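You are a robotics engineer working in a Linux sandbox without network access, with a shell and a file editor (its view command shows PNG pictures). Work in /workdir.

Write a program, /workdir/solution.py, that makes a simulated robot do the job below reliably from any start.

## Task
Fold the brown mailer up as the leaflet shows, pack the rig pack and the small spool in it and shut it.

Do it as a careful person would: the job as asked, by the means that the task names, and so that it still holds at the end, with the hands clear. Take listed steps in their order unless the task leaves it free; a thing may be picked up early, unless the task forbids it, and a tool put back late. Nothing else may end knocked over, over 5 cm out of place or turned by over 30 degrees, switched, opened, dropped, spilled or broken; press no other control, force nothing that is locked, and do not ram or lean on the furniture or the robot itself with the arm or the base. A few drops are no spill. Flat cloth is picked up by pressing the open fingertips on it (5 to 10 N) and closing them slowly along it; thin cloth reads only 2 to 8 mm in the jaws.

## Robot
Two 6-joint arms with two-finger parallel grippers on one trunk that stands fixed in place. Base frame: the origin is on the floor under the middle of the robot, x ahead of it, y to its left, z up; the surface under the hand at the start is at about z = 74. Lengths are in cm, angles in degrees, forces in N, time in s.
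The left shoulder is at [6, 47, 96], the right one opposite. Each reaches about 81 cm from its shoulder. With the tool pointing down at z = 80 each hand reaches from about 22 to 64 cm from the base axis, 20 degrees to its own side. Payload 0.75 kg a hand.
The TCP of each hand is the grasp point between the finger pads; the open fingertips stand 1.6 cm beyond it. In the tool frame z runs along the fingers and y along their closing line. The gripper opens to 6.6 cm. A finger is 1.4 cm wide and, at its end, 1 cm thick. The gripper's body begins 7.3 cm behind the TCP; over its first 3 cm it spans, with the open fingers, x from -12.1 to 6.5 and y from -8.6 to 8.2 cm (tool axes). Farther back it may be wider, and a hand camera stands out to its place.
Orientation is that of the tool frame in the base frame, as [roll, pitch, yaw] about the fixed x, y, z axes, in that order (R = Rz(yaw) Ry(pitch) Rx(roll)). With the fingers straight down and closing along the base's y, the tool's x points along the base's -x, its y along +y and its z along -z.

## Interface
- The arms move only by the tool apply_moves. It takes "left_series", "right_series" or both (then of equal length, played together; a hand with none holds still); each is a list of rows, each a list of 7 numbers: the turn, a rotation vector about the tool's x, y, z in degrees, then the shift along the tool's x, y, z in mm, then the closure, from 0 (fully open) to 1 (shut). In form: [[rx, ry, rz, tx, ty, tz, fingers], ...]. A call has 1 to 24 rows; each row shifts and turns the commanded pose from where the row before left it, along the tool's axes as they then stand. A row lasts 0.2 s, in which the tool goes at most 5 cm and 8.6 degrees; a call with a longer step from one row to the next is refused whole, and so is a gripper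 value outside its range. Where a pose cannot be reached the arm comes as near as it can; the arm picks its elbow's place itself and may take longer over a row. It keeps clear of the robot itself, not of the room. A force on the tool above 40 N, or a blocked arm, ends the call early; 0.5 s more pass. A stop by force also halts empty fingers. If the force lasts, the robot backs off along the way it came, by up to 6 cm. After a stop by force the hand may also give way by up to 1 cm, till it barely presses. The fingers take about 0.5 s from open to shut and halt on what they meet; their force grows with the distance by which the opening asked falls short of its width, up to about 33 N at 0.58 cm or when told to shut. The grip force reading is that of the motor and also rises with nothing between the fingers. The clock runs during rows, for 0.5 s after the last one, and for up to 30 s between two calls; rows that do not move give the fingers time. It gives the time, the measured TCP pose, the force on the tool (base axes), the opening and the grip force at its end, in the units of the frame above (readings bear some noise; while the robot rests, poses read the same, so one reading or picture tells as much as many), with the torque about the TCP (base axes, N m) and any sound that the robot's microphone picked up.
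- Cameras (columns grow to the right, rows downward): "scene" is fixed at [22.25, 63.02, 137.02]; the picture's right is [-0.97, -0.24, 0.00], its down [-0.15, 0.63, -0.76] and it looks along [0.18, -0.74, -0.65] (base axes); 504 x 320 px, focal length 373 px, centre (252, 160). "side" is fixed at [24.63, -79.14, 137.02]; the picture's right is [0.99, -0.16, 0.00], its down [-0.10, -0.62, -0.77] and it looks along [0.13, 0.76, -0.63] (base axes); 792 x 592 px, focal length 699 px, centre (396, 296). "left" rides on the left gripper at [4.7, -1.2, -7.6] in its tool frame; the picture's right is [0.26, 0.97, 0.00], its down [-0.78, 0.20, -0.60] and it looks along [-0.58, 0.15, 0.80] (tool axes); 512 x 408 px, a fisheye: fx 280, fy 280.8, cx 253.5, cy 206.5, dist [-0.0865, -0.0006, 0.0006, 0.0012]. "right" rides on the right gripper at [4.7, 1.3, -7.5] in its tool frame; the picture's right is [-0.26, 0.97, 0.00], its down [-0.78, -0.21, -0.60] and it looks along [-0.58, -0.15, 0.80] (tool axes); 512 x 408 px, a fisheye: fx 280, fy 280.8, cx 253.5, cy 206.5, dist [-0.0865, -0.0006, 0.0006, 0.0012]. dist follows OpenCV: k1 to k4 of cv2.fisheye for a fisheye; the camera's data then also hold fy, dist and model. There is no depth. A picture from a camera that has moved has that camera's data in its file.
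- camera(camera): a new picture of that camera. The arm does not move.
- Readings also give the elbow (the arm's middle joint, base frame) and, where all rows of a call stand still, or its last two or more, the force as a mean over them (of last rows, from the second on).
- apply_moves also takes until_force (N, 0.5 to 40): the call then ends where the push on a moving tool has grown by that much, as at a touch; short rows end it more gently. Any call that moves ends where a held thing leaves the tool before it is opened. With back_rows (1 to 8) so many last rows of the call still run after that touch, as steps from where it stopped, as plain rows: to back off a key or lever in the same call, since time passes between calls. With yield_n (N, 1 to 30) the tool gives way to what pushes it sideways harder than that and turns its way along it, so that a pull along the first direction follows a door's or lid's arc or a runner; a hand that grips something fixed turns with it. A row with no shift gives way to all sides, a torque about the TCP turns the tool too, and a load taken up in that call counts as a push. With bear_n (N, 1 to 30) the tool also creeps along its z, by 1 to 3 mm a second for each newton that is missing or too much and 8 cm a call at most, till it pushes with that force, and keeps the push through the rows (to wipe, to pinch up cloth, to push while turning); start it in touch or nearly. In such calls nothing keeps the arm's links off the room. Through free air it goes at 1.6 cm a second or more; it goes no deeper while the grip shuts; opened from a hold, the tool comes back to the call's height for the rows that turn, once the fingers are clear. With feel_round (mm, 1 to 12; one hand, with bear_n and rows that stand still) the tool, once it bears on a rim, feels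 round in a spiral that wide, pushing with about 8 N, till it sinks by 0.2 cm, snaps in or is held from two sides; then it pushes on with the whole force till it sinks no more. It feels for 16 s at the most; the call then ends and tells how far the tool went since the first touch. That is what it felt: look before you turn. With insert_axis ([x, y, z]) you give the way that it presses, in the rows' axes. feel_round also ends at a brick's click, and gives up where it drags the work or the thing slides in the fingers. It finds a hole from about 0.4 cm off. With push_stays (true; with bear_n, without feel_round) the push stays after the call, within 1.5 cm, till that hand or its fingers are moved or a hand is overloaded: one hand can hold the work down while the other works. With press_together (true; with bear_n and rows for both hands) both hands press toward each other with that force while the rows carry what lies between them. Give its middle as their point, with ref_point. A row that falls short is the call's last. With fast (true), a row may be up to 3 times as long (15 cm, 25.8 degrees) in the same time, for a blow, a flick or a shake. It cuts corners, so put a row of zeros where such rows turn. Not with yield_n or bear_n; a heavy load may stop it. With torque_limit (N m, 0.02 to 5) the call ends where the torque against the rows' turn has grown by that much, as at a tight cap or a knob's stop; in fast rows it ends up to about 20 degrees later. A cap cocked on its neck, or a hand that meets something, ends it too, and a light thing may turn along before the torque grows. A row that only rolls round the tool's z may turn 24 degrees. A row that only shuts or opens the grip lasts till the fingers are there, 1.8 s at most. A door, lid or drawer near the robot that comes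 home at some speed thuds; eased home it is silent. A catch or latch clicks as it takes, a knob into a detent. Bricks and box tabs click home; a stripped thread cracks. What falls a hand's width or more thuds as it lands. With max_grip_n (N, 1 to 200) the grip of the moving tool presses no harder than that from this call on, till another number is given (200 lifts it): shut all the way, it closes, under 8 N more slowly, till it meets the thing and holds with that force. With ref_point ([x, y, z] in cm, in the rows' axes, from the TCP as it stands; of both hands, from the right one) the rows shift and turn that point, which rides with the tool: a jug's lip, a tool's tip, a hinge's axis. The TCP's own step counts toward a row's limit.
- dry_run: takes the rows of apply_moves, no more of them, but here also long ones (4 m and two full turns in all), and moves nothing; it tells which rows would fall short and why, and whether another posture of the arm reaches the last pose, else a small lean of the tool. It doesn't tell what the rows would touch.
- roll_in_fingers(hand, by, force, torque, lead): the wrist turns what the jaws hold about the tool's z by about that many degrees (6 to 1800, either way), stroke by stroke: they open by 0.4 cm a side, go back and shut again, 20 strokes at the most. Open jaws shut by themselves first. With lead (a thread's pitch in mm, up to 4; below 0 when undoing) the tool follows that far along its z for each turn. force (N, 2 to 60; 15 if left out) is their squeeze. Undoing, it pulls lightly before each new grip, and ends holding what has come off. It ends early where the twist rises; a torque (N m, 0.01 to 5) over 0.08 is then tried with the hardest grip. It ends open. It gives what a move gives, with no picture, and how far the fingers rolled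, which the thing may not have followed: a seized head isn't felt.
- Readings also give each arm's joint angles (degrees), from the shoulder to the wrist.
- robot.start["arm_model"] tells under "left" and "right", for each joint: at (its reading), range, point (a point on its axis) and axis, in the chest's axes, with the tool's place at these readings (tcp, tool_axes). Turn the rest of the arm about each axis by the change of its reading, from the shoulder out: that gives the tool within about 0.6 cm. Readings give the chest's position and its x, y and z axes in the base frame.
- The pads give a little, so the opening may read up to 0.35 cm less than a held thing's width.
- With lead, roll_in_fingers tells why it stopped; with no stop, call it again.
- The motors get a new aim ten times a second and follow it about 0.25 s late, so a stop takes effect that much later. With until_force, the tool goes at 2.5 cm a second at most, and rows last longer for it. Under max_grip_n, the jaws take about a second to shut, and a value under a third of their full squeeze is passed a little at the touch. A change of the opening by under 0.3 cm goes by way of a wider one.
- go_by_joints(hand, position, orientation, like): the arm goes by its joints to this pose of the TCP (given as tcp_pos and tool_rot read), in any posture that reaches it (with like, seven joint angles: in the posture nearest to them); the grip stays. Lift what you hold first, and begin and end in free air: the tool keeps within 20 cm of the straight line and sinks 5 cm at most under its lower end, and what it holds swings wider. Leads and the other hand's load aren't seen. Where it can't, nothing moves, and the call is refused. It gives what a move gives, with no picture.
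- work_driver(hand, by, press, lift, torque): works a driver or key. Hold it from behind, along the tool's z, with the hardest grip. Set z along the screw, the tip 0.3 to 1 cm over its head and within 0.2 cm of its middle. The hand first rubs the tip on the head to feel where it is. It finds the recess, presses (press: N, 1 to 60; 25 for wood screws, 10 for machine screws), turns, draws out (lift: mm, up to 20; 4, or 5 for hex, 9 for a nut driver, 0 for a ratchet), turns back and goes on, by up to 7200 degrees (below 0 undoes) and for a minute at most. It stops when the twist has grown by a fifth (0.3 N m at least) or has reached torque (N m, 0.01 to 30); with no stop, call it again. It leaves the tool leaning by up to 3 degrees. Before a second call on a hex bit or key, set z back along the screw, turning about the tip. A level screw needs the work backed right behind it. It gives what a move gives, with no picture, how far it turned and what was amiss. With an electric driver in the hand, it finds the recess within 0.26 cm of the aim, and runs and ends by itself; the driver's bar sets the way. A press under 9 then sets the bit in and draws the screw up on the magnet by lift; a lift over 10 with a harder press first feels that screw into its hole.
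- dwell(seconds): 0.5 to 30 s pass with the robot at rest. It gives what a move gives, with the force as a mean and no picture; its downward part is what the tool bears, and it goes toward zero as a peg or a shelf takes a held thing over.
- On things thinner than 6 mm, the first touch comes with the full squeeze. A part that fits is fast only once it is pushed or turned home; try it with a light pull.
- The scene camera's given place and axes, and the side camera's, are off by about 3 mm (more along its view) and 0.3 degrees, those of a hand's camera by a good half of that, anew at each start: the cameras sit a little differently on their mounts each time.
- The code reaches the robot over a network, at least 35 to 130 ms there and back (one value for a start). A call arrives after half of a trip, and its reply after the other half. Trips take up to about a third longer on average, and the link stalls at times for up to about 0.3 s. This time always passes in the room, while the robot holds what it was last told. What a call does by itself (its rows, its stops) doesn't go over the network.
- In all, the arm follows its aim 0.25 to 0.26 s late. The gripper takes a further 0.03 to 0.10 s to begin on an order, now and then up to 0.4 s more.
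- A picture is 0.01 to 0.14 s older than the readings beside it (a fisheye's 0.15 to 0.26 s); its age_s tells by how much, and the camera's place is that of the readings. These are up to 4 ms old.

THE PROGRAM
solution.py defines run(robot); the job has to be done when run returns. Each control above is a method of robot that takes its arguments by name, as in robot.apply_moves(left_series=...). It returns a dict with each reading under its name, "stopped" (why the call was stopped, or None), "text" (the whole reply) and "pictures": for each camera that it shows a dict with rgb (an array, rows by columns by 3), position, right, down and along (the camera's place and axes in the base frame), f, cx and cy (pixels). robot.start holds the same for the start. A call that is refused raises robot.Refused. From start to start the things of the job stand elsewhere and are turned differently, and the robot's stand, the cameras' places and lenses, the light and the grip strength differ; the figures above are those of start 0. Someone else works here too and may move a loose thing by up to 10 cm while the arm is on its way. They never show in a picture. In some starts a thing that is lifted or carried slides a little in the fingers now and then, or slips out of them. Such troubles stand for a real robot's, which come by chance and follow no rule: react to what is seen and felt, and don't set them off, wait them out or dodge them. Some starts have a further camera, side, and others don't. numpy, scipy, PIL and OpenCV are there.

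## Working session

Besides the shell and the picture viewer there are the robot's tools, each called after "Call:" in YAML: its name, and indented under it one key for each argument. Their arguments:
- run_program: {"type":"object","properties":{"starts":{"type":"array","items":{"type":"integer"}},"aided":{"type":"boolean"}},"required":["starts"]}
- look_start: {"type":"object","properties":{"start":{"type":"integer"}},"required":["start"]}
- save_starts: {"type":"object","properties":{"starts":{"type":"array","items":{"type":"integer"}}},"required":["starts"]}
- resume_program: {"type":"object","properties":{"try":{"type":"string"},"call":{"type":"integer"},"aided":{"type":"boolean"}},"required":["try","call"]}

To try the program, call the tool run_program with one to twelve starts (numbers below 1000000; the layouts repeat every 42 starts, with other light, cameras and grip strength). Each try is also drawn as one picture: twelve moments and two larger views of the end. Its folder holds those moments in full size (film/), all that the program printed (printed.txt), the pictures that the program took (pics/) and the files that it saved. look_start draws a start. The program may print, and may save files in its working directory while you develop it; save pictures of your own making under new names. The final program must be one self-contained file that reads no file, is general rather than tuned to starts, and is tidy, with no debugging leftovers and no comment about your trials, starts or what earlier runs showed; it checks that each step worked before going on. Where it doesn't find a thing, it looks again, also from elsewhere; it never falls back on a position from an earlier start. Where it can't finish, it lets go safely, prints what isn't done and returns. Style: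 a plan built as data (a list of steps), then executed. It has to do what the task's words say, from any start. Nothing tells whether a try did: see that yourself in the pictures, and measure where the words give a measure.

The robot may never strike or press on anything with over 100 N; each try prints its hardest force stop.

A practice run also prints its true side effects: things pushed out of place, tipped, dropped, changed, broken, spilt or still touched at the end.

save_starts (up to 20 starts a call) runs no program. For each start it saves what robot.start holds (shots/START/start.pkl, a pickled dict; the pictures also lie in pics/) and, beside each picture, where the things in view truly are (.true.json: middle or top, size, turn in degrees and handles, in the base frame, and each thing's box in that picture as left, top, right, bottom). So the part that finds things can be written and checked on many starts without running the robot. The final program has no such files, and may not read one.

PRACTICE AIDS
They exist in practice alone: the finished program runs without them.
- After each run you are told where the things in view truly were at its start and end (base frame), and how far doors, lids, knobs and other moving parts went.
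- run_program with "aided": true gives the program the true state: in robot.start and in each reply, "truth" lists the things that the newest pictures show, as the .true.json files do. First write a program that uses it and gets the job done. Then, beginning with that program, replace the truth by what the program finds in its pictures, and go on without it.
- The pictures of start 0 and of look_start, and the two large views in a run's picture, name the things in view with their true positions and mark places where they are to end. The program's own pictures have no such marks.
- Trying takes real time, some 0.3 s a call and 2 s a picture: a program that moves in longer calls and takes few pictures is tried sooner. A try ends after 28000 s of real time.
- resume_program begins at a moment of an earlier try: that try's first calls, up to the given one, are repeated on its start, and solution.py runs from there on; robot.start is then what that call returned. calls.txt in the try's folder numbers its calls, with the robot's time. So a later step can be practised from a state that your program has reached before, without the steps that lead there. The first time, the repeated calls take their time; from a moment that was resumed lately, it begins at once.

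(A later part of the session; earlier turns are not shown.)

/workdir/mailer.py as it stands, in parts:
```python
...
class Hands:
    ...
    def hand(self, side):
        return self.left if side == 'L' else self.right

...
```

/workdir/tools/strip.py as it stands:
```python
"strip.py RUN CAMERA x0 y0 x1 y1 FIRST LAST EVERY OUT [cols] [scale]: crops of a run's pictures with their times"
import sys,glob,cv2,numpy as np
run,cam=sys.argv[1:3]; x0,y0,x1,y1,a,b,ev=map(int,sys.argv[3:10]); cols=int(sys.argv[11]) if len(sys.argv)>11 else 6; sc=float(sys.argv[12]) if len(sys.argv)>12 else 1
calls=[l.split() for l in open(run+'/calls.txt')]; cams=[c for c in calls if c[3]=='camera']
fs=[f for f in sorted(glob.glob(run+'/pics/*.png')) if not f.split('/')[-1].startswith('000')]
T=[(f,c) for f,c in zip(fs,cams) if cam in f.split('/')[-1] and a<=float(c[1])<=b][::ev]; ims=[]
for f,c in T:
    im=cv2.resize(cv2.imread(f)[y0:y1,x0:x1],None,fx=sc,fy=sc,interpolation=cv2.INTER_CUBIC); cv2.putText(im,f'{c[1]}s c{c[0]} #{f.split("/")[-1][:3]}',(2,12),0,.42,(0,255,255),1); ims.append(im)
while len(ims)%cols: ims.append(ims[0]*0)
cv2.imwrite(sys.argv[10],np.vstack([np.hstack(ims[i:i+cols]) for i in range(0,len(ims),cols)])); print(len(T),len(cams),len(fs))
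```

View /workdir/view/s.png

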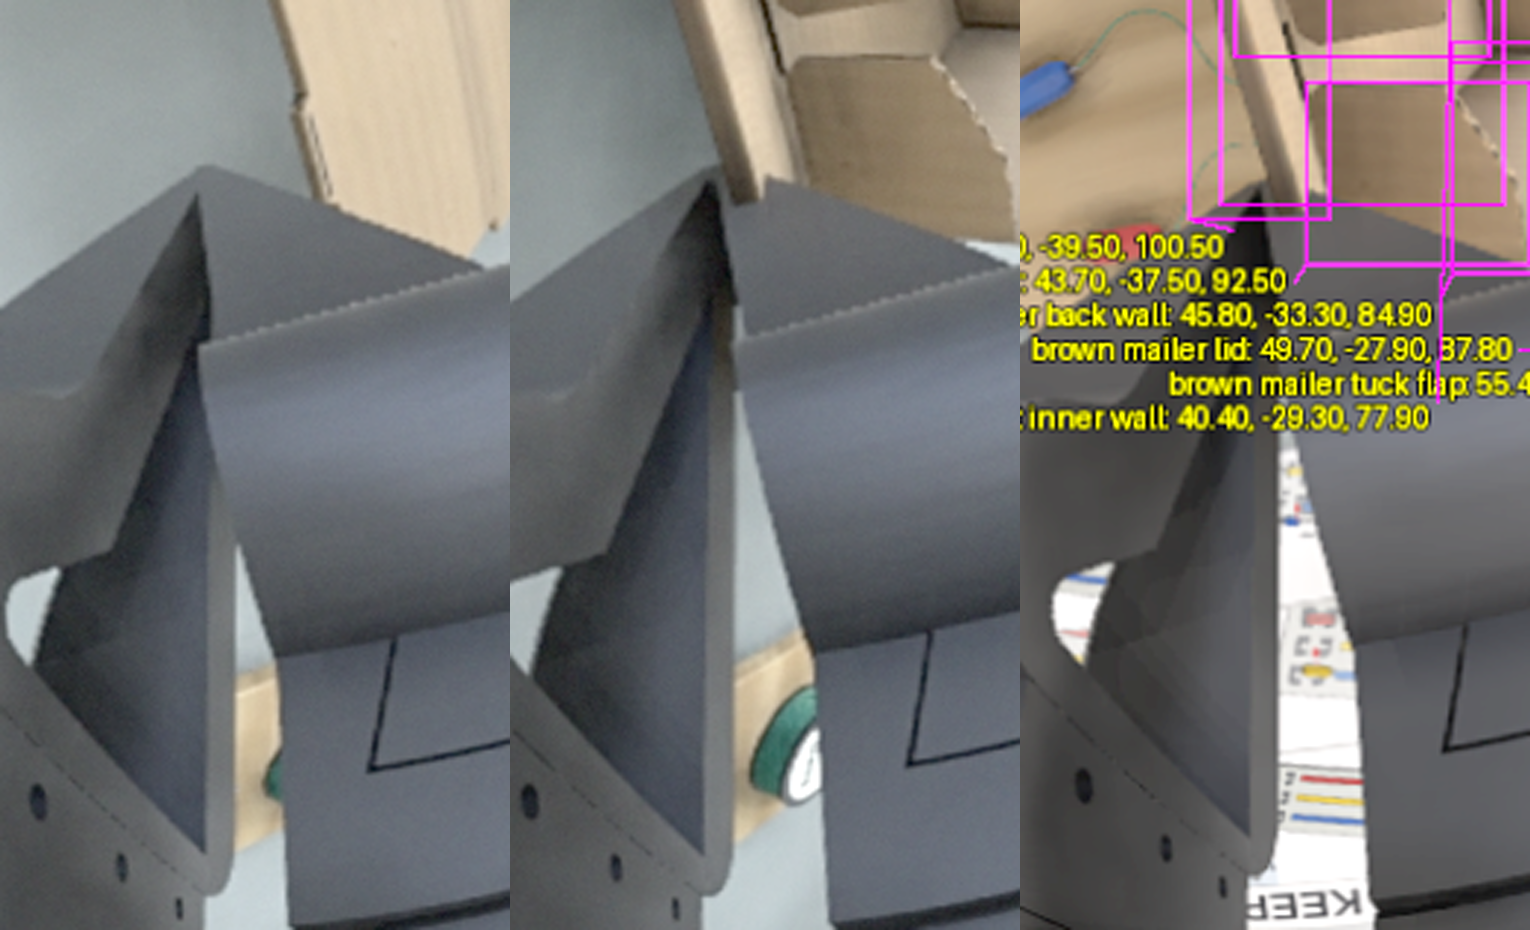

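```bash
cd /workdir && cat > /tmp/v.py <<'EOF'
import cv2,numpy as np,glob
rows=[]
for run,call in(('090_start70',297),('091_start81',260),('092_start93',268)):
    calls=[l.split() for l in open(f'runs/{run}/calls.txt')]; cams=[c for c in calls if c[3]=='camera']
    fs=[f for f in sorted(glob.glob(f'runs/{run}/pics/*.png')) if not f.split('/')[-1].startswith('000')]
    ims=[]
    pre=[f for f,c in zip(fs,cams) if int(c[0])<call and 'right' in f][-1]
    for f in [pre]+[f for f,c in zip(fs,cams) if call<=int(c[0])<call+4 and ('right' in f or 'left' in f)]:
        im=cv2.imread(f).astype(np.float32)/255; im=(np.clip(im*1.3,0,1)**.7*255).astype(np.uint8); cv2.putText(im,run+f[-14:],(5,15),0,.5,(0,255,255),1); ims.append(im)
    while len(ims)<3: ims.append(ims[0]*0)
    rows.append(np.hstack(ims[:3]))
cv2.imwrite('view/s.png',np.vstack(rows))
EOF
python /tmp/v.py
```

```text
(no output)
```

View /workdir/view/s.png

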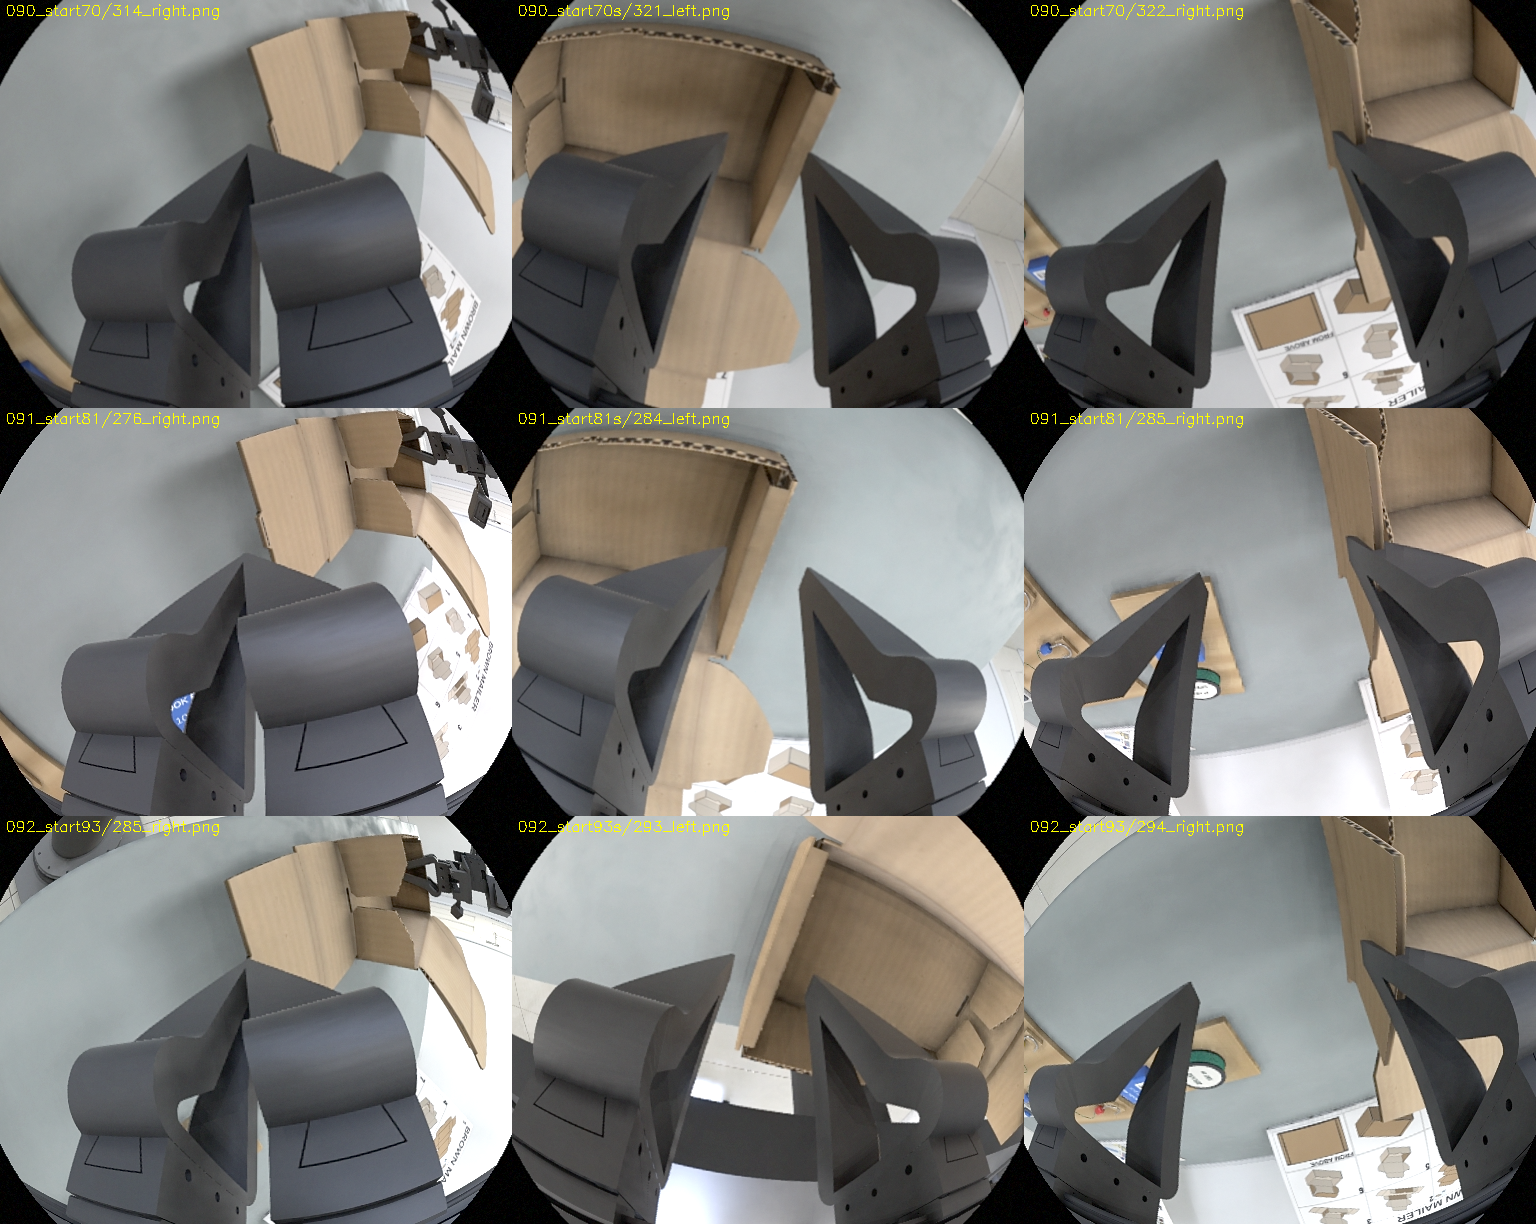

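```bash
cd /workdir && for v in 089 091 092; do grep -A3 "keys = np.array(\[\[under" ck/v$v/parts/5_job.py | cut -c1-150; done; sed -n 7,31p parts/5_job.py; for s in 120 121 122 127; do echo $s; awk '$2>104 && $2<146' runs/097_start$s/calls.txt | grep -v camera | cut -d' ' -f1,2 | tr '\n' ';'; echo; done; sed -n 14,40p runs/095_start101/log.txt | cut -c1-150; grep -c "stop .*left hand.*40 N" runs/09[23]_*/log.txt | grep -v ":0"
```

```text
    keys = np.array([[under, top, inner, 42, 0], [25, top + 3, inner + 3, 36, 0], [50, top + 8, inner + 8, 20, 0],
                     [85, top + 18, inner + 18, 12, 2.5], [90, 45, 45, 12, 5.6], [90, 55, 55, 9, 5.2], [90, 68, 67, 3, 4]])
    sprung = outer > 30
    if sprung:
    keys = np.array([[under, top, inner, 42, 0, 1.7], [25, top + 3, inner + 3, 36, 0, 2.3], [50, top + 8, inner + 8, 20, 0, 2.6],
                     [85, top + 18, inner + 18, 12, 2.5, 2.6], [90, 45, 45, 12, 5.6, 2], [90, 55, 55, 9, 5.2, 1.7],
                     [90, 68, 67, 3, 4, 1.7]])
    sprung = outer > 30 and top + inner > 60
    keys = np.array([[under, top, inner, 42, 0, depths[0]], [25, top + 3, inner + 3, 36, 0, depths[1]],
                     [50, top + 8, inner + 8, 20, 0, depths[2]], [85, top + 18, inner + 18, 12, 2.5, 2.6],
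                     [90, 45, 45, 12, 5.6, 2], [90, 55, 55, 9, 5.2, 1.7], [90, 68, 67, 3, 4, 1.7]])
    sprung = outer > 30 and top + inner > 60
def straddle_ways(box, name, along, spin, lean, top, tilt, press=19, width=None):
    """Raise a flat panel a little: one finger presses beside its hinge, the other
    squeezes its edge, and the hand tips over about the first one."""
    hinge, azimuth, size = ((along, -5.15), 90, 5.8) if name == 'front' else ((-8.5, along), 0, 4.8)
    reach = size * cosd(box[name]) + CARD / 2 * sind(box[name])
    inset = np.clip(6.15 - reach, .45, .5 + max(box[name], 0) / 25)
    span, tight = min(OPEN, reach + inset + .9), reach + inset - .3
    inward, foot = box.R @ heading(azimuth), box.at(*hinge, 0)

    def at(angle, apart, force, gap, up=0, rows=1):
        across = inward * cosd(angle) - EZ * sind(angle)
        if angle >= 0:
            p = foot + (inset + .85) * inward + CARD * EZ - (apart / 2 + .85) * across
        else:
            p = foot + inset * inward + max(CARD, (apart + .85) * sind(-angle)) * EZ - apart / 2 * across
        return Way(p + (up + .67 * abs(sind(lean))) * EZ, box.tool(azimuth, angle, azimuth + spin, lean), gap,
                   -force * EZ, rows)
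    width, gap = width or tight, tight - 1.1
    last = width - .012 * top
    return ([at(tilt - .5, span, 0, span, 1.5 + size * sind(box[name])), at(tilt - .5, span, 0, span, .6),
             at(tilt, span, press, span, rows=3)], [at(tilt, tight, press, gap, rows=2)],
            [at(tilt, tight, press - 17, tight, rows=2), at(tilt, tight, press - 17, tight, rows=2), at(tilt, tight, press, tight, rows=3)],
            [at(angle, width - .012 * angle, press, gap) for angle in np.arange(1, top + 1, 5.)],
            [at(top, last, 0, gap, .3, 2), at(top - 5, last, 0, OPEN, 1), at(0, OPEN, 0, OPEN, 1.5), at(0, OPEN, 0, OPEN, 6)])

120
64 105.3;68 111.6;72 113.7;73 114.6;74 115.6;75 117.6;76 120.2;80 122.9;84 124.9;85 125.9;86 126.9;87 128.5;88 130.2;89 131.4;93 134.0;94 134.8;95 135.8;99 137.9;100 138.9;101 141.3;102 144.1;
121
61 104.5;62 106.9;63 109.8;67 116.1;71 118.4;72 119.5;73 120.5;74 122.7;75 123.8;76 125.4;77 126.6;81 130.6;82 131.5;83 132.5;87 134.9;88 135.9;89 138.3;90 141.2;94 144.0;
122
59 105.2;60 106.2;61 107.2;62 109.6;63 112.4;67 116.6;71 118.4;72 121.0;73 125.2;74 127.4;78 133.4;82 135.6;83 136.6;84 137.8;85 139.9;86 141.0;87 142.6;88 143.8;
127
63 106.5;67 108.5;68 109.5;69 110.4;70 112.8;71 115.6;75 119.2;79 120.8;80 123.6;81 128.2;82 130.4;86 135.8;90 137.9;91 138.9;92 140.0;93 141.8;94 143.6;95 144.7;
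      39 p [-0.22, 3.67, 7.72] d [0.16, -0.1, 0.28] t-0.5 push0 F0,0,-2 w6.60/6.60 a0 [32.1, 15.4]
    @40 32.1,15.2,-91   
      45 p [2.9, -0.25, 6.67] d [-0.1, -0.25, -0.63] t0.7 push0 F0,-1,0 w6.60/6.60 a0 [32.1, 15.4]
    3,180 
      49 p [2.81, -0.15, 0.47] d [-0.19, -0.15, 0.17] t0.4 push12 F-4,-3,14 w6.55/6.60 a0 [32.1, 15.3]
    stop 50 row 8 (left hand): 40 N 
      50 p [-1.3, 4.84, 0.43] d [0.0, 0.0, 0.0] t-0.2 push0 F-3,0,6 w6.55/6.60 a0 [35.4, 17.9]
      51 p [-1.04, 4.87, 1.46] d [0.26, 0.03, 0.43] t-0.4 push0 F-1,0,-3 w6.56/6.60 a0 [35.4, 17.9]
      52 p [-1.15, 4.75, 7.64] d [0.17, -0.1, 0.21] t-0.5 push0 F0,0,-1 w6.56/6.60 a0 [35.4, 17.9]
    @53 35.4,17.7,-89 iL=4 wL=4  <tR-6>
tilt -2.5
      58 p [-11.09, 7.47, 2.03] d [-0.1, -0.13, -0.1] t-2.7 push0 F0,0,1 w6.56/6.39 a0 [35.4, 17.9]
    180,0 
    @59  feR=3 tR=-6 iL=-0 iR=3 wL=0  <feL+6>
      62 p [-11.25, 7.4, 0.34] d [-0.24, -0.2, 0.17] t-2.2 push19 F-2,-4,23 w6.56/6.37 a0 [35.4, 17.8]
      63 p [-11.02, 7.41, 0.32] d [-0.61, -0.19, 0.13] t-2.2 push19 F-4,-2,22 w5.81/4.07 a0 [35.4, 18.0]
      64 p [-9.56, 7.4, 2.26] d [0.07, -0.2, -0.34] t40.2 push19 F-2,0,14 w3.97/4.07 a0 [35.4, 18.1]
      65 p [-11.21, 7.4, 5.73] d [-0.08, -0.2, -0.57] t0.6 push0 F0,0,-2 w6.60/6.60 a0 [35.6, 17.4]
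    @66    <feL+8>
tilt -1.7
    180,0 
    @70    <feL+8>
      73 p [-11.22, 7.31, 0.37] d [-0.18, -0.29, 0.16] t-1.6 push19 F-2,-3,20 w6.54/6.31 a0 [35.6, 17.4]
      74 p [-10.65, 7.3, 0.36] d [-0.2, -0.3, 0.14] t-1.8 push19 F-2,-4,18 w5.42/4.01 a0 [35.6, 17.5]
      75 p [-9.33, 7.28, 2.17] d [0.21, -0.32, -0.3] t39.7 push19 F-1,-2,16 w3.83/4.01 a6 [35.6, 17.5]
      76 p [-11.2, 7.34, 5.68] d [-0.01, -0.26, -0.62] t0.5 push0 F0,0,-2 w6.60/6.60 a6 [35.8, 16.9]
    @77 35.8,16.7,-89 beL=6  <feL+9>
runs/092_start84/log.txt:1
runs/092_start90/log.txt:1
runs/092_start92/log.txt:1
runs/092_start95/log.txt:1
runs/093_start101/log.txt:2
runs/093_start96/log.txt:1
```

```bash
cd /workdir && sed -n '/            slid = stopped/,/def go(/p' parts/1_base.py; for s in 122 126; do echo $s; awk '$2>655 && $2<690' runs/097_start$s/calls.txt | grep -v camera | sed 's/apply_moves//; s/ s / /' | tr '\n' ';'; echo; done; for d in runs/093_* runs/092_*; do echo -n "$(grep -c '^ratchet back' $d/log.txt)/$(grep -c '^ratchet front' $d/log.txt) "; done; echo; python - <<'EOF'
import glob
for d in sorted(glob.glob('/workdir/runs/097_*')):
    steps=[(float(l.split()[0]),l.split(': ')[1].strip()) for l in open(d+'/printed.txt') if ' s: ' in l]
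    calls=[l.split() for l in open(d+'/calls.txt')]; out=[]
    for (t,n),(t2,_) in zip(steps,steps[1:]):
        if n.startswith('ratchet'): out.append(n[8]+str(sum(1 for c in calls if t+.6<float(c[1])<=t2+.5 and c[3]!='camera')))
    print(d[-3:],*out)
EOF
grep -h -B1 -A3 "left the tool" runs/09[23]_*/log.txt | cut -c1-120 | head -40
```

```text
            slid = stopped and sliding and 'left the tool' in stopped
            for arm, path in paths.items():
                arm.squeeze = squeeze
                if slid:
                    self.jump(arm, commands[arm][i][0])
                else:
                    arm.aim = aims[arm]
                (arm.want, arm.gap, arm.push), arm.last_way = path[i], commands[arm][i][1]
            if slid:
                eased = {arm: [(arm.want, arm.gap + .3, arm.push)] + path[i + 1:] for arm, path in paths.items()}
                return self.play(eased, squeeze, free, sliding)
            if stopped:
                self.give_up(stopped)
        for arm, path in paths.items() if free else ():
            arm.adrift |= length(arm.pose(arm.q)[0] - arm.pose(arm.want)[0]) > 1.3
            if count > 4 and not arm.adrift:
                arm.learn(path[-4][0])

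    @staticmethod
    def rows(paths, commands):
        """The robot's rows, and for each the index in the paths and the commanded poses after it."""
        rows, marks, aims = {arm: [] for arm in paths}, [], {arm: arm.aim for arm in paths}
        for i in range(len(next(iter(paths.values())))):
            goals = {arm: tool_pose(arm.name, commands[arm][i][0]) for arm in paths}
            size = max(max(length(p - aims[arm][0]) / 4.9, length(turn_of(aims[arm][1].T @ R)) / 8.5)
                       for arm, (p, R) in goals.items())
            for left in range(int(size) + 1, 0, -1):
                for arm, (p, R) in list(aims.items()):
                    vector, shift = turn_of(R.T @ goals[arm][1]) / left, (goals[arm][0] - p) / left
                    closure = np.clip(1 - paths[arm][i][1] / OPEN, 0, 1)
                    rows[arm].append(np.r_[vector, R.T @ shift * 10, closure].tolist())
                    aims[arm] = p + shift, R @ turn(vector)
                marks.append((i, dict(aims)))
        return rows, marks

    def go(self, arm, *ways, **how):
122
417 656.8 ;418 658.6 ;419 659.5 go_by_joints;420 661.6 ;421 662.5 go_by_joints;422 664.3 ;423 665.5 ;424 667.6 ;429 685.6 ;430 686.5 go_by_joints;431 687.5 ;
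126
406 655.7 ;407 658.8 ;412 668.5 ;413 669.5 ;418 672.7 ;419 674.6 ;420 675.4 go_by_joints;421 676.9 ;422 678.1 ;423 680.1 ;428 688.6 ;429 689.4 go_by_joints;
2/4 18/0 2/3 2/3 3/3 2/3 2/3 2/4 2/3 2/3 2/3 2/3 2/4 2/3 7/5 2/3 3/3 2/3 2/3 2/3 3/4 2/4 2/3 2/3 
116 b6 b6 f6 f6 f6
117 b6 b6 f6 f6 f6
118 b6 b6 f6 f5 f6 f6
119 b6 b6 f6 f6 f6
120 b6 b6 f6 f7 f7 f5
121 b6 b6 f8 f7 f5
122 b6 b6 f8 f7 f5
123 b6 b6 f6 f6 f6
124 b6 b6 f6 f6
125 b6 b6 f6 f6 f6
126 b5 b5 f5 f5 f5
127 b6 b6 f7 f7 f5 f5
    15,180,2.2,-1 0.3 table
    stop 153 row 6 (left hand): left the tool
    @158 36.3,19.0,-82 beL=44  
raise_back c160
    14.4,144,2.2,1 0.3 table
--
    16.6,158,2.2,-1 0.2 table
    stop 152 row 6 (left hand): left the tool
    @160 36.5,15.4,-93 back=75 beL=-1  
hold_back c162
    0,36,7.42,1 
--
tuck_in c432
    stop 433 row 19 (left hand): left the tool
    @441  lid=96 tuck=83  
press_lid c443
    90 
--
tuck_in c455
    stop 456 row 7 (left hand): left the tool
    @466  front=84 lid=95 tuck=84  <tuck+13>
press_lid c468
    90 
--
tuck_in c455
    stop 456 row 6 (left hand): left the tool
    stop 457 stopped (left hand): left the tool
    STUCK 
    @461  lid=6 tuck=63  
hold_down c464
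--
tuck_in c452
    stop 453 row 8 (left hand): left the tool
    @461  back=87 lid=95 tuck=84  <tuck+7>
press_lid c463
    90 
--
tuck_in c376
    stop 377 row 5 (left hand): left the tool
    @384  front=84 back=87 lid=96 tuck=83  <wR-5 tuck+7>
```

```bash
cd /workdir && python tools/strip.py runs/097_start126 scene 0 0 504 320 655 916 1 view/a.png 5 .62; python tools/strip.py runs/097_start126 left 0 0 512 408 655 916 1 view/b.png 7 .44; python -c "
import cv2,numpy as np
a,b=cv2.imread('view/a.png'),cv2.imread('view/b.png'); w=min(a.shape[1],b.shape[1]); cv2.imwrite('view/s.png',np.vstack([a[:,:w],b[:,:w]]))"
```

```text
25 321 321
25 321 321
```

View /workdir/view/s.png

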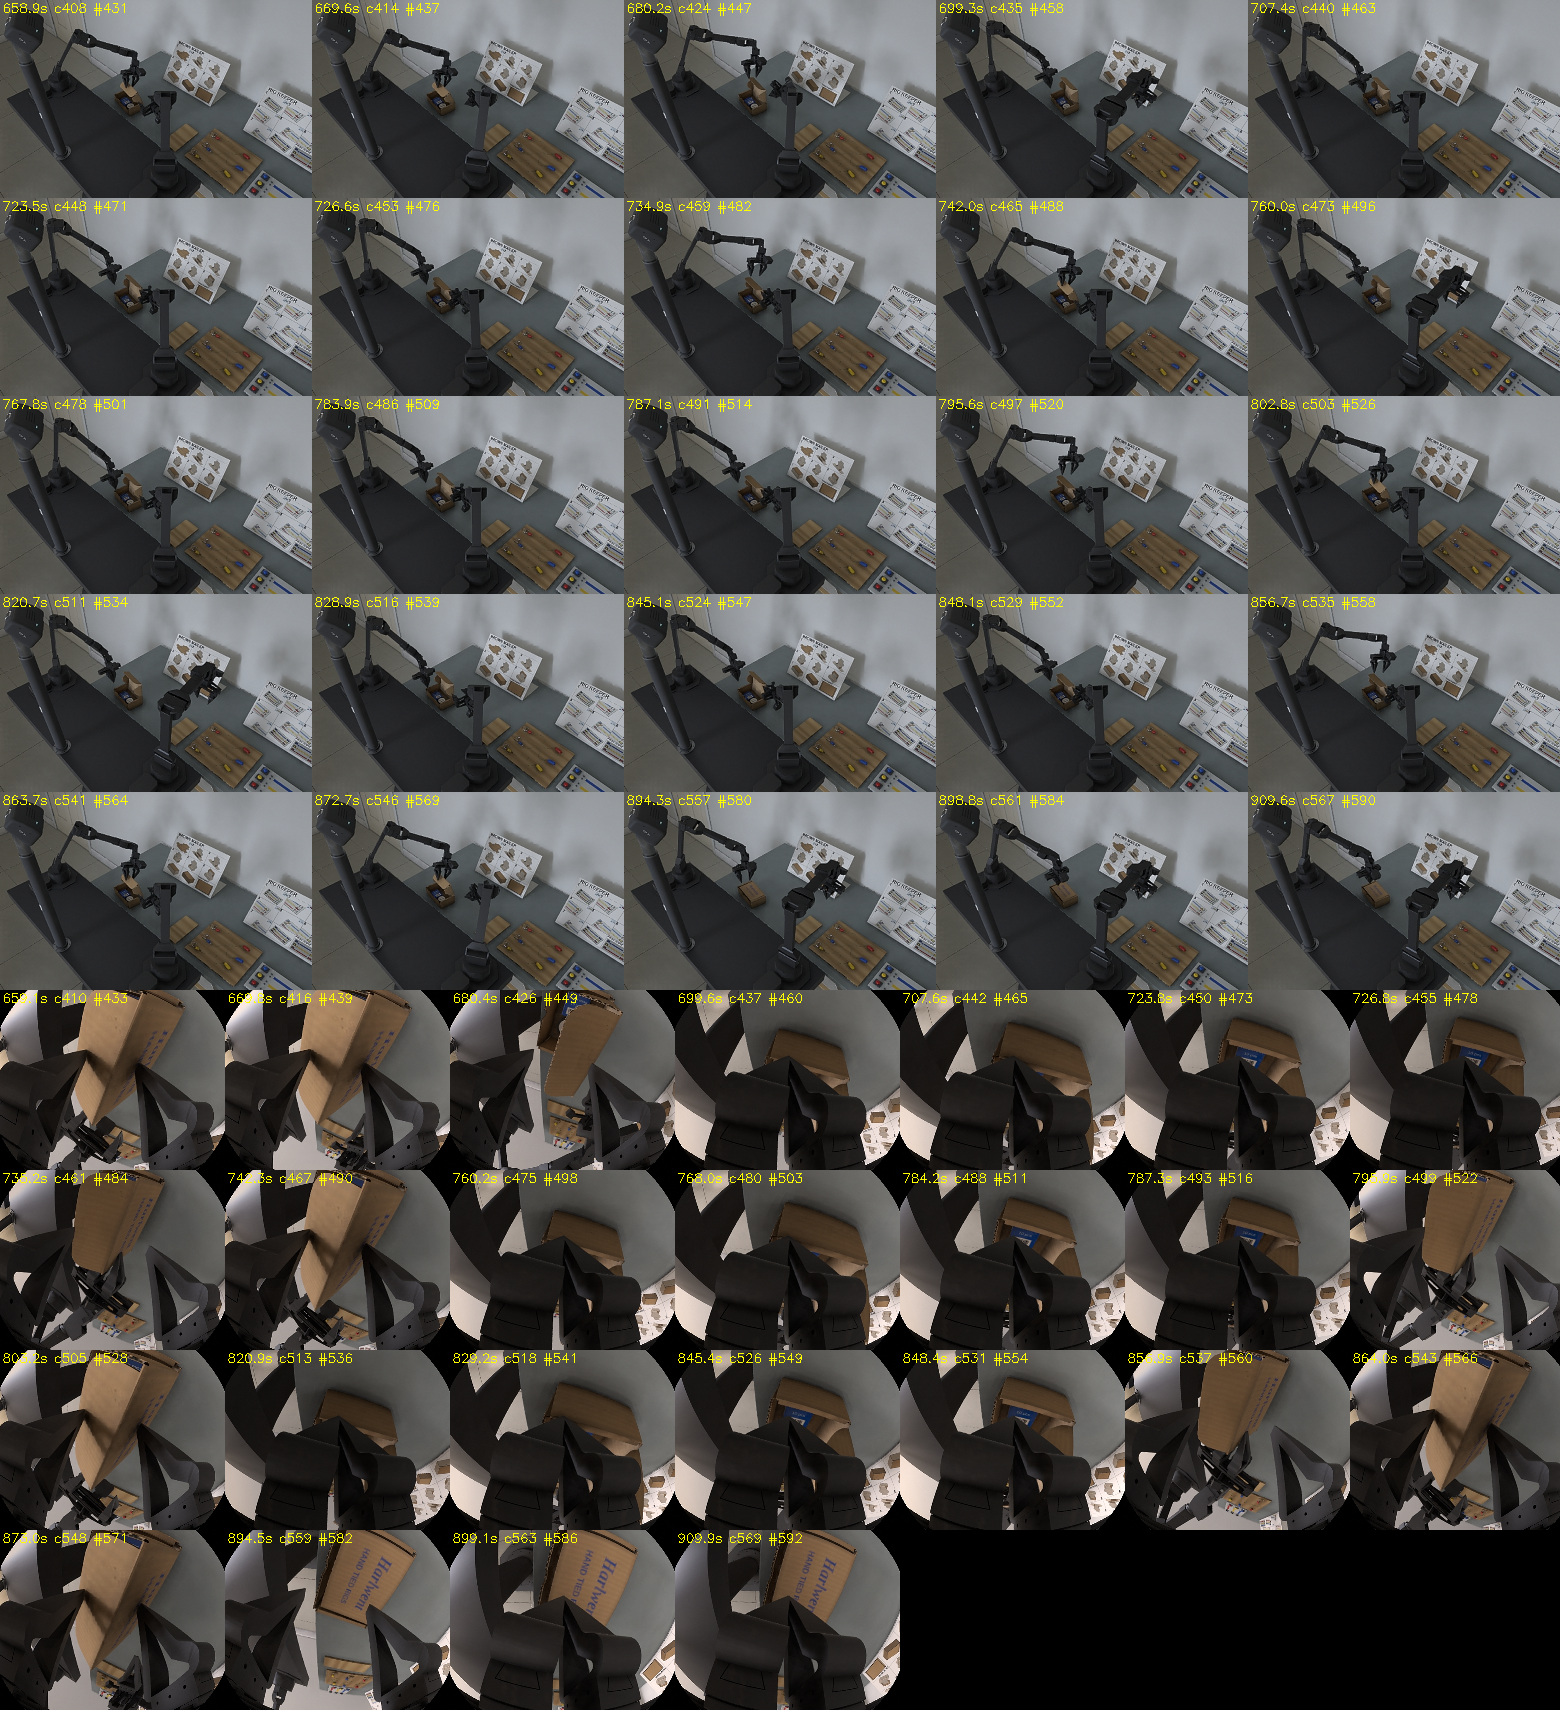

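```bash
cd /workdir && cat tools/relook.py; cat tools/looks.py | head -50; sed -n '/    def look(self/,/    def in_hand\|    def park/p' parts/4_moves.py | head -120
```

```text
import sys; sys.path[:0]=['/workdir','/workdir/tools']
from looks import *
np.set_printoptions(precision=1,suppress=True,linewidth=200)
rows=[]
for spec in sys.argv[1:]:
    run,L=load_look(spec); V=views(run,L); states=[Box(*s) for s in L['states']]; true=Box(*L['true']) if L['true'] else None
    
    e=Eyes.__new__(Eyes); f=e.track(states,V,L['doubt'],list(HINGES))
    fmt=lambda b:str(b.pose)+' '+' '.join(f'{short(k)}={v:.0f}' for k,v in b.angles.items() if abs(v)>.5)
    print(spec,L['step'],[v.name for v in V]); print(' exp ',fmt(states[0])); print(' others',[{short(k):round(v) for k,v in s.angles.items() if v!=states[0][k]} for s in states[1:]]); print(' doubt',{short(k):v for k,v in L['doubt'].items() if v!=3})
    print(' fit ',fmt(f.box),'score %.0f'%f.score,f.right,f.wrong)
    if true:
        print(' true',fmt(true)); g=e.best_of([true],V,L['doubt']); print(' from true',fmt(g.box),'score %.0f'%g.score,g.right,g.wrong,[v.edges(g.box,.45).tally() for v in V])
    rows.append([tile(v,draw(v,f.box),f.box.at(0,0,4),360) for v in V])
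sheet(rows)
import sys,glob,pickle,os; sys.path[:0]=['/workdir','/workdir/tools']
from harness import *
from common import loadpic
def files(run): return sorted(f for f in glob.glob(f'{run}/pics/*.png') if not os.path.basename(f).startswith('000'))
def picfiles(run,L):
    F=files(run)
    if 'nth' in L: return F[L['nth']-len(L['pics']):L['nth']]
    calls=[int(l.split()[0]) for l in open(run+'/calls.txt') if l.split()[-1]=='camera']
    for shift in (0,1,2,3):
        try: out=[F[calls.index(c-shift)] for c,_ in L['pics']]
        except ValueError: continue
        if all(f.endswith(n+'.png') for f,(_,n) in zip(out,L['pics'])): return out
class Rb: pass
CACHE={}
def views(run,L):
    out=[]
    for f,(_,n) in zip(picfiles(run,L),L['pics']):
        pic=loadpic(f); cam=Camera(pic,L['arms'].get(n)); e,cam.table,cam.table_share=L['cameras'][n]; cam.errors[:]=e
        if (run,n) in CACHE and not os.environ.get('OLD'): cam.table=CACHE[run,n]
        elif (cam.table[0]-cam.table[2])/cam.table.sum()>.06 and not os.environ.get('OLD'):
            c=np.vstack([cv2.imread(g)[::8,::8,::-1].reshape(-1,3) for g in files(run) if g.endswith(n+'.png')][::3]).astype(np.float32); c=c[(c.sum(1)>200)&(c.sum(1)<480)]
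            cam.table=CACHE.setdefault((run,n),np.median(c[(c[:,0]-c[:,2])/c.sum(1)<.03],0)) if (run,n) not in CACHE else CACHE[run,n]
        out.append(View(pic,cam,L['arms'].values())); out[-1].name=n; out[-1].raw=pic['rgb']
    return out
def draw(v,box,col=(0,255,0),img=None):
    img=np.ascontiguousarray(v.raw[...,::-1]).copy() if img is None else img
    for name,pts in OUTLINES.items():
        for a,b in zip(pts,np.roll(pts,1,0)):
            P=np.array([box.on(name,*p) for p in np.linspace(a,b,6)]); cv2.polylines(img,[np.rint(v.pixels(P)*8).astype(np.int32)],False,col,1,cv2.LINE_AA,3)
    return img
def load_look(spec):
    r,s,n=spec.split(':'); run=f'/workdir/runs/{int(r):03d}_start{s}'
    f=(glob.glob(f'{run}/look_{int(n):03d}.pkl')+glob.glob(f'{run}/item_{int(n):03d}.pkl'))[0]; return run,pickle.load(open(f,'rb'))
def tile(v,img,centre,size=400):
    "crop round a point"
    if not v.camera.arm:
        c=v.pixels(centre); h=int(v.camera.focal[0]*26/length(centre-v.place.position)); x,y=np.clip(c,h,[img.shape[1]-h,img.shape[0]-h]).astype(int); img=img[max(y-h,0):y+h,max(x-h,0):x+h]
    return cv2.resize(img,(size*img.shape[1]//img.shape[0],size),interpolation=cv2.INTER_CUBIC)
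def sheet(rows,out='/tmp/m.png'):
    rows=[np.hstack(r) for r in rows]; w=max(r.shape[1] for r in rows); cv2.imwrite(out,np.vstack([np.pad(r,((0,0),(0,w-r.shape[1]),(0,0))) for r in rows]))
if __name__=='__main__':
    rows=[]
    for spec in sys.argv[1:]:
        run,L=load_look(spec); c=Box(*(L.get('true') or L.get('box') or L['states'][0])).at(0,0,4)
        rows.append([tile(v,np.ascontiguousarray(v.raw[...,::-1]),c,360) for v in views(run,L)])
    sheet(rows)
    def look(self, odds=3):
        """Fit the mailer to new pictures."""
        box = self.box.folded(**self.settled)
        others = [box.folded(**angles) for angles in self.others if max(abs(box[name] - angles[name]) for name in angles) > 7]
        doubt = {'x': 1, 'y': 1, 'yaw': 3, **{name: 3 for name in HINGES if box[name]},
                 **{name: 8 for angles in self.others for name in angles},
                 **({'tip': 2, 'rock': 3} if self.holds('wing') else {})}
        self.box, self.others = self.observe([box] + others, doubt, odds), []

    def observe(self, states, doubt, odds):
        views = [self.eyes.view(name) for name in self.cameras_near()]
        found = self.eyes.track(states, views, doubt, [name for name in HINGES if name not in self.settled], odds)
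        if not found.likely:
            raise Stuck('the mailer is not where it should be')
        return found.box

    def station(self, ideal, state, hand=np.array([[0, 0, 99]]), swing=20):
        """The pose nearest to the ideal one at which the mailer, in this state, is clear of everything,
        and the points of a hand that works on it are clear of the stand."""
        rim = state.moved(NOTHING).rim()
        shifts = np.array(list(product(np.arange(-8, 8.1), np.arange(-8, 12.1), np.arange(-swing, swing + 1, 4))))
        costs, best = length(shifts * [1, .8, .2]), (np.inf, None)
        for cost, pose in sorted(zip(costs, shifts + ideal), key=lambda pair: pair[0]):
            if cost > best[0]:
                break
            placed = lambda points: points @ turn(EZ * pose[2]).T + [*pose[:2], 0]
            room = min(self.table.room_to_lie(placed(rim)), off_stand(placed(hand)) + .8)
            best = min(best, (cost + 6 * max(1.5 - room, 0), pose), key=lambda pair: pair[0])
        return best[1]
```

```bash
cd /workdir && sed -n '/^def fit/,/^def search/p' parts/3_eyes.py; sed -n '/^class Eyes/,/^class Table/p' parts/3_eyes.py; sed -n '/^class View/,/^def /p' parts/3_eyes.py | head -70
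```

```text
def fit(box, views, doubt, view_doubts, reaches):
    """Bring the mailer's edges onto those in the views. The doubts tell what may change, and how far."""
    names, places = list(doubt), [view.place for view in views]
    prior = 1 / np.concatenate([list(doubt.values()), *view_doubts])**2
    x, now = np.zeros(len(prior)), box
    blocks = [slice(len(names) + 6 * i, len(names) + 6 * i + 6) for i in range(len(views))]
    for reach in reaches:
        found = [view.edges(now, reach) for view in views]
        for _ in range(3):
            information, pull, (R, shift) = np.diag(prior), -prior * x, now.frames
            for view, edges, block in zip(views, found, blocks):
                points = np.einsum('nij,nj->ni', R[edges.panel], edges.flat) + shift[edges.panel]
                normal = edges.normal @ view.place.axes.T
                miss = (normal * (points - view.place.position)).sum(1)
                J = np.zeros((len(miss), len(x)))
                J[:, :len(names)] = (slopes(now, names, edges.panel, points) * normal).sum(-1).T
                J[:, block] = -np.c_[normal, np.radians(np.cross(points - view.place.pivot, normal))]
                spread = np.maximum(edges.spread, reach / 7)
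                weight = .3 * edges.found / spread**2 / (1 + (miss / spread / 1.8)**2)
                information, pull = information + J.T * weight @ J, pull - J.T @ (weight * miss)
            x += np.linalg.solve(information, pull)
            now = changed(box, names, x)
            for view, place, block in zip(views, places, blocks):
                view.place = place.off(x[block])
    tally = sum(view.edges(now, .45).tally() for view in views)
    result = Fit(now, [view.place for view in views], np.linalg.inv(information), tally[0] - prior @ x**2 / 2, *tally[1:])
    for view, place in zip(views, places):
        view.place = place
    return result


def search(box, views, span, swing, count=3):
class Eyes:
    """The cameras, their calibration on the flat blank, and the looks at the mailer."""

    def __init__(self, rig):
        self.rig, self.shots = rig, []
        self.cameras = {name: Camera(picture, rig.arms.get(name)) for name, picture in rig.robot.start['pictures'].items()}
        self.fixed = [name for name in self.cameras if name not in rig.arms]

    def view(self, name, picture=None):
        return View(picture or self.rig.picture(name), self.cameras[name], self.rig.arms.values())

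    def forget(self):
        self.shots.clear()
        for camera in self.cameras.values():
            camera.errors[:] = 0

    @staticmethod
    def settle(views):
        for view in views:
            view.place = view.reckoned(view.camera.errors)

    @staticmethod
    def find_blank(views):
        doubts = [[1.5, 1.5, 1, 4, 4, 4] if view.camera.arm else [.5, .5, .5, .3, .3, .3] for view in views]
        fits = [fit(box, views, dict(x=3, y=3, yaw=6), doubts, (3, 2, 1.2, .7, .4))
                for box in search(Box((38, 15, -90)), views, 21, 180)]
        return max(fits, key=lambda found: found.score)

    def sight(self, view, blank):
        """Note where the flat blank says that this view's camera is."""
        fits, reckoned = [], view.place
        for seen in [blank] + (search(blank, [view], 6, 12, 1) if view.camera.arm else []):
            R = blank.R @ seen.R.T
            view.place = reckoned.carried(R, blank.origin - R @ seen.origin)
            doubt = [3, 3, 3, 8, 8, 8] if view.camera.arm else [2, 2, .5, .4, .4, 2]
            fits.append(fit(blank, [view], {}, [doubt], (2.5, 1.8, 1.2, .7, .4, .3)))
        best = max(fits, key=lambda found: found.score)
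        view.place = best.places[0] if best.good else reckoned
        if best.good:
            self.shots.append((view, best.places[0].carried(blank.R.T, -blank.R.T @ blank.origin), best.spread))
        return best.good

    def calibrate(self, blank, cameras):
        """Fit the cameras' and arms' errors to the sightings; with several cameras also the blank's pose."""
        errors = [camera.errors for camera in cameras]
        doubt = np.concatenate([[3, 3, 5] if len(cameras) > 1 else [1e-3] * 3] + [(c.arm or c).DOUBT for c in cameras])
        ends = np.cumsum([3] + [len(e) for e in errors])
        shots = [(view, seen, cameras.index(view.camera), np.linalg.inv(np.linalg.cholesky(
            spread + np.diag([.1] * 3 + [.3] * 3 if view.camera.arm else [.03] * 6)**2)))
            for view, seen, spread in self.shots if view.camera in cameras]

        def misses(x):
            box, parts = Box(blank.pose + x[:3]), np.split(x, ends)[1:]
            return np.concatenate([weight @ view.reckoned(parts[i]).offset_to(seen.carried(box.R, box.origin))
                                   for view, seen, i, weight in shots] + [x / doubt])
        x = np.concatenate([NOTHING] + errors)
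        for loss in ('soft_l1', 'cauchy'):
            x = least_squares(misses, x, loss=loss, f_scale=2, x_scale=doubt, ftol=1e-4).x
        for own, part in zip(errors, np.split(x, ends)[1:]):
            own[:] = part
        return Box(blank.pose + x[:3])

    @staticmethod
    def best_of(states, views, doubt, head_start=4):
        """The state that fits best. The first one is the expected one and gets a head start."""
        doubts = [[.2, .2, .2, .5, .5, .5] if view.camera.arm else [.15] * 6 for view in views]
        first = fit(states[0], views, doubt, doubts, (1.6, 1, .6, .4))
        first.score += head_start
        turned = [name for name in HINGES if abs(first.box[name] - states[0][name]) > 10]
        starts = states[1:] + [state.folded(**{name: first.box[name] for name in turned}) for state in states[1:]
                               if turned and all(state[name] == states[0][name] for name in turned)]
        others = [fit(state.moved(first.box.pose if first.good else state.pose), views, doubt, doubts, (1, .6, .4))
                  for state in starts]
        return max([first] + others, key=attrgetter('possible', 'score'))

    def track(self, states, views, doubt, loose, odds=3):
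        """The same. While the edges that fit don't outnumber the others by these odds, the mailer
        is also sought farther off, and then each of its loose hinges at other angles."""
        best = self.best_of(states, views, doubt)
        if best.right < 3 * best.wrong + 20:
            best = max([best] + [self.best_of([state.moved(guess.pose) for state in states], views, {**doubt, 'x': 2, 'y': 2, 'yaw': 5})
                                 for guess in search(states[0], views, 13, 40)], key=attrgetter('score'))
        for name in loose:
            if best.right < odds * best.wrong + 20:
                others = [best.box.folded(**{name: best.box[name] + by}) for by in (-42, -28, -14, 14, 28, 42)]
                best = self.best_of([best.box] + others, views, {**doubt, name: 8}, 25)
        return best


class Table:
class View:
    """One picture, sorted into card, background and robot."""

    def __init__(self, picture, camera, arms):
        self.camera, self.q = camera, camera.arm and camera.arm.q
        self.given = Place(np.array(picture['position']), np.array([picture[k] for k in ('right', 'down', 'along')]).T,
                           np.array(picture['position']))
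        self.place = self.reckoned(camera.errors)
        self.rgb = cv2.GaussianBlur(picture['rgb'].astype(np.float32), (0, 0), .8)
        balls = np.vstack([robot_balls(arm) for arm in arms])
        toward = balls[:, :3] - self.place.position
        nearness = np.sqrt(np.maximum(length(toward)**2 - balls[:, 3]**2, 1))
        ahead = length(toward) > balls[:, 3] + .5
        self.hidden = (self.rays() @ (toward / nearness[:, None])[ahead].T.astype(np.float32) > 1).any(-1)
        self.coarse = cv2.resize(self.rgb, self.hidden.shape[::-1], interpolation=cv2.INTER_AREA)
        self.note_table()
        self.brown, self.light = self.tones(self.rgb)
        brown, light = self.tones(self.coarse)
        self.evidence = np.where(brown > .07, 1, -(light > -.55).astype(np.float32)) * ~self.hidden

    def reckoned(self, errors):
        """The camera's place, if these are the errors of its arm or mount."""
        arm = self.camera.arm
        if not arm:
            return replace(self.given.off(errors), pivot=np.array([36, 14, TABLE]))
        (p0, R0), (p1, R1) = arm.pose(self.q, np.zeros(12)), arm.pose(self.q, errors)
        R = R1 @ R0.T
        return replace(self.given.carried(R, p1 - R @ p0 + R1 @ errors[9:]), pivot=p1)

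    def rays(self):
        return self.camera.rays @ self.place.axes.T.astype(np.float32)

    def landing(self, rays, z=TABLE):
        return self.place.position + rays * ((z - self.place.position[2]) / np.minimum(rays[..., 2:], -1e-3))

    def pixels(self, points):
        return self.camera.pixels((points - self.place.position) @ self.place.axes)

    def coarse_at(self, image, points, outside=0):
        cells = (self.pixels(points) - (COARSE - 1) / 2) / COARSE
        return ndimage.map_coordinates(image, [cells[..., 1], cells[..., 0]], order=1, cval=outside)

    def note_table(self):
        """The table is the coolest grey of which there is much."""
        x, y, _ = np.moveaxis(self.landing(self.rays()), -1, 0)
        colours = self.coarse[(abs(x - 42) < 17) & (abs(y - 8) < 32) & ~self.hidden]
        if len(colours) < 50:
            colours = self.coarse.reshape(-1, 3)
        colours = colours[colours.sum(1) >= .5 * np.percentile(colours.sum(1), 70)]
        warmth = (colours[:, 0] - colours[:, 2]) / (colours.sum(1) + 1)
        table = colours[(abs(warmth - np.percentile(warmth, 15)) < .03) & (abs(warmth + .025) < .075)]
        if len(table) > self.camera.table_share:
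            self.camera.table, self.camera.table_share = np.median(table, 0), len(table)

    def tones(self, rgb):
        """Brownness and log brightness, both 0 on the table."""
        rgb = rgb / self.camera.table
        total = rgb.sum(-1)
        return (rgb[..., 0] - rgb[..., 2]) / (total + .15), np.log(total / 3 + .03)

    def edges(self, box, reach):
        """Look for the mailer's visible edges within reach of where they should be."""
        R, shift = box.frames
        folded = np.array([name == 'base' or abs(box[name]) > 25 for name in PANELS])[EDGE_HINGE]
        panel, flat, flat_way = EDGE_PANEL[folded], EDGE_POINT[folded], EDGE_WAY[folded]
        place = lambda vectors: np.einsum('nij,nj->ni', R[panel], vectors)
        way, eye = place(flat_way), self.place.position
        out = unit(np.cross(way, place(flat) + shift[panel] - eye))
        out *= np.sign((out * np.cross(way, R[panel, :, 2])).sum(1))[:, None]
        flat = flat + EZ * CARD / 2 * np.sign((out * R[panel, :, 2]).sum(1))[:, None]
```

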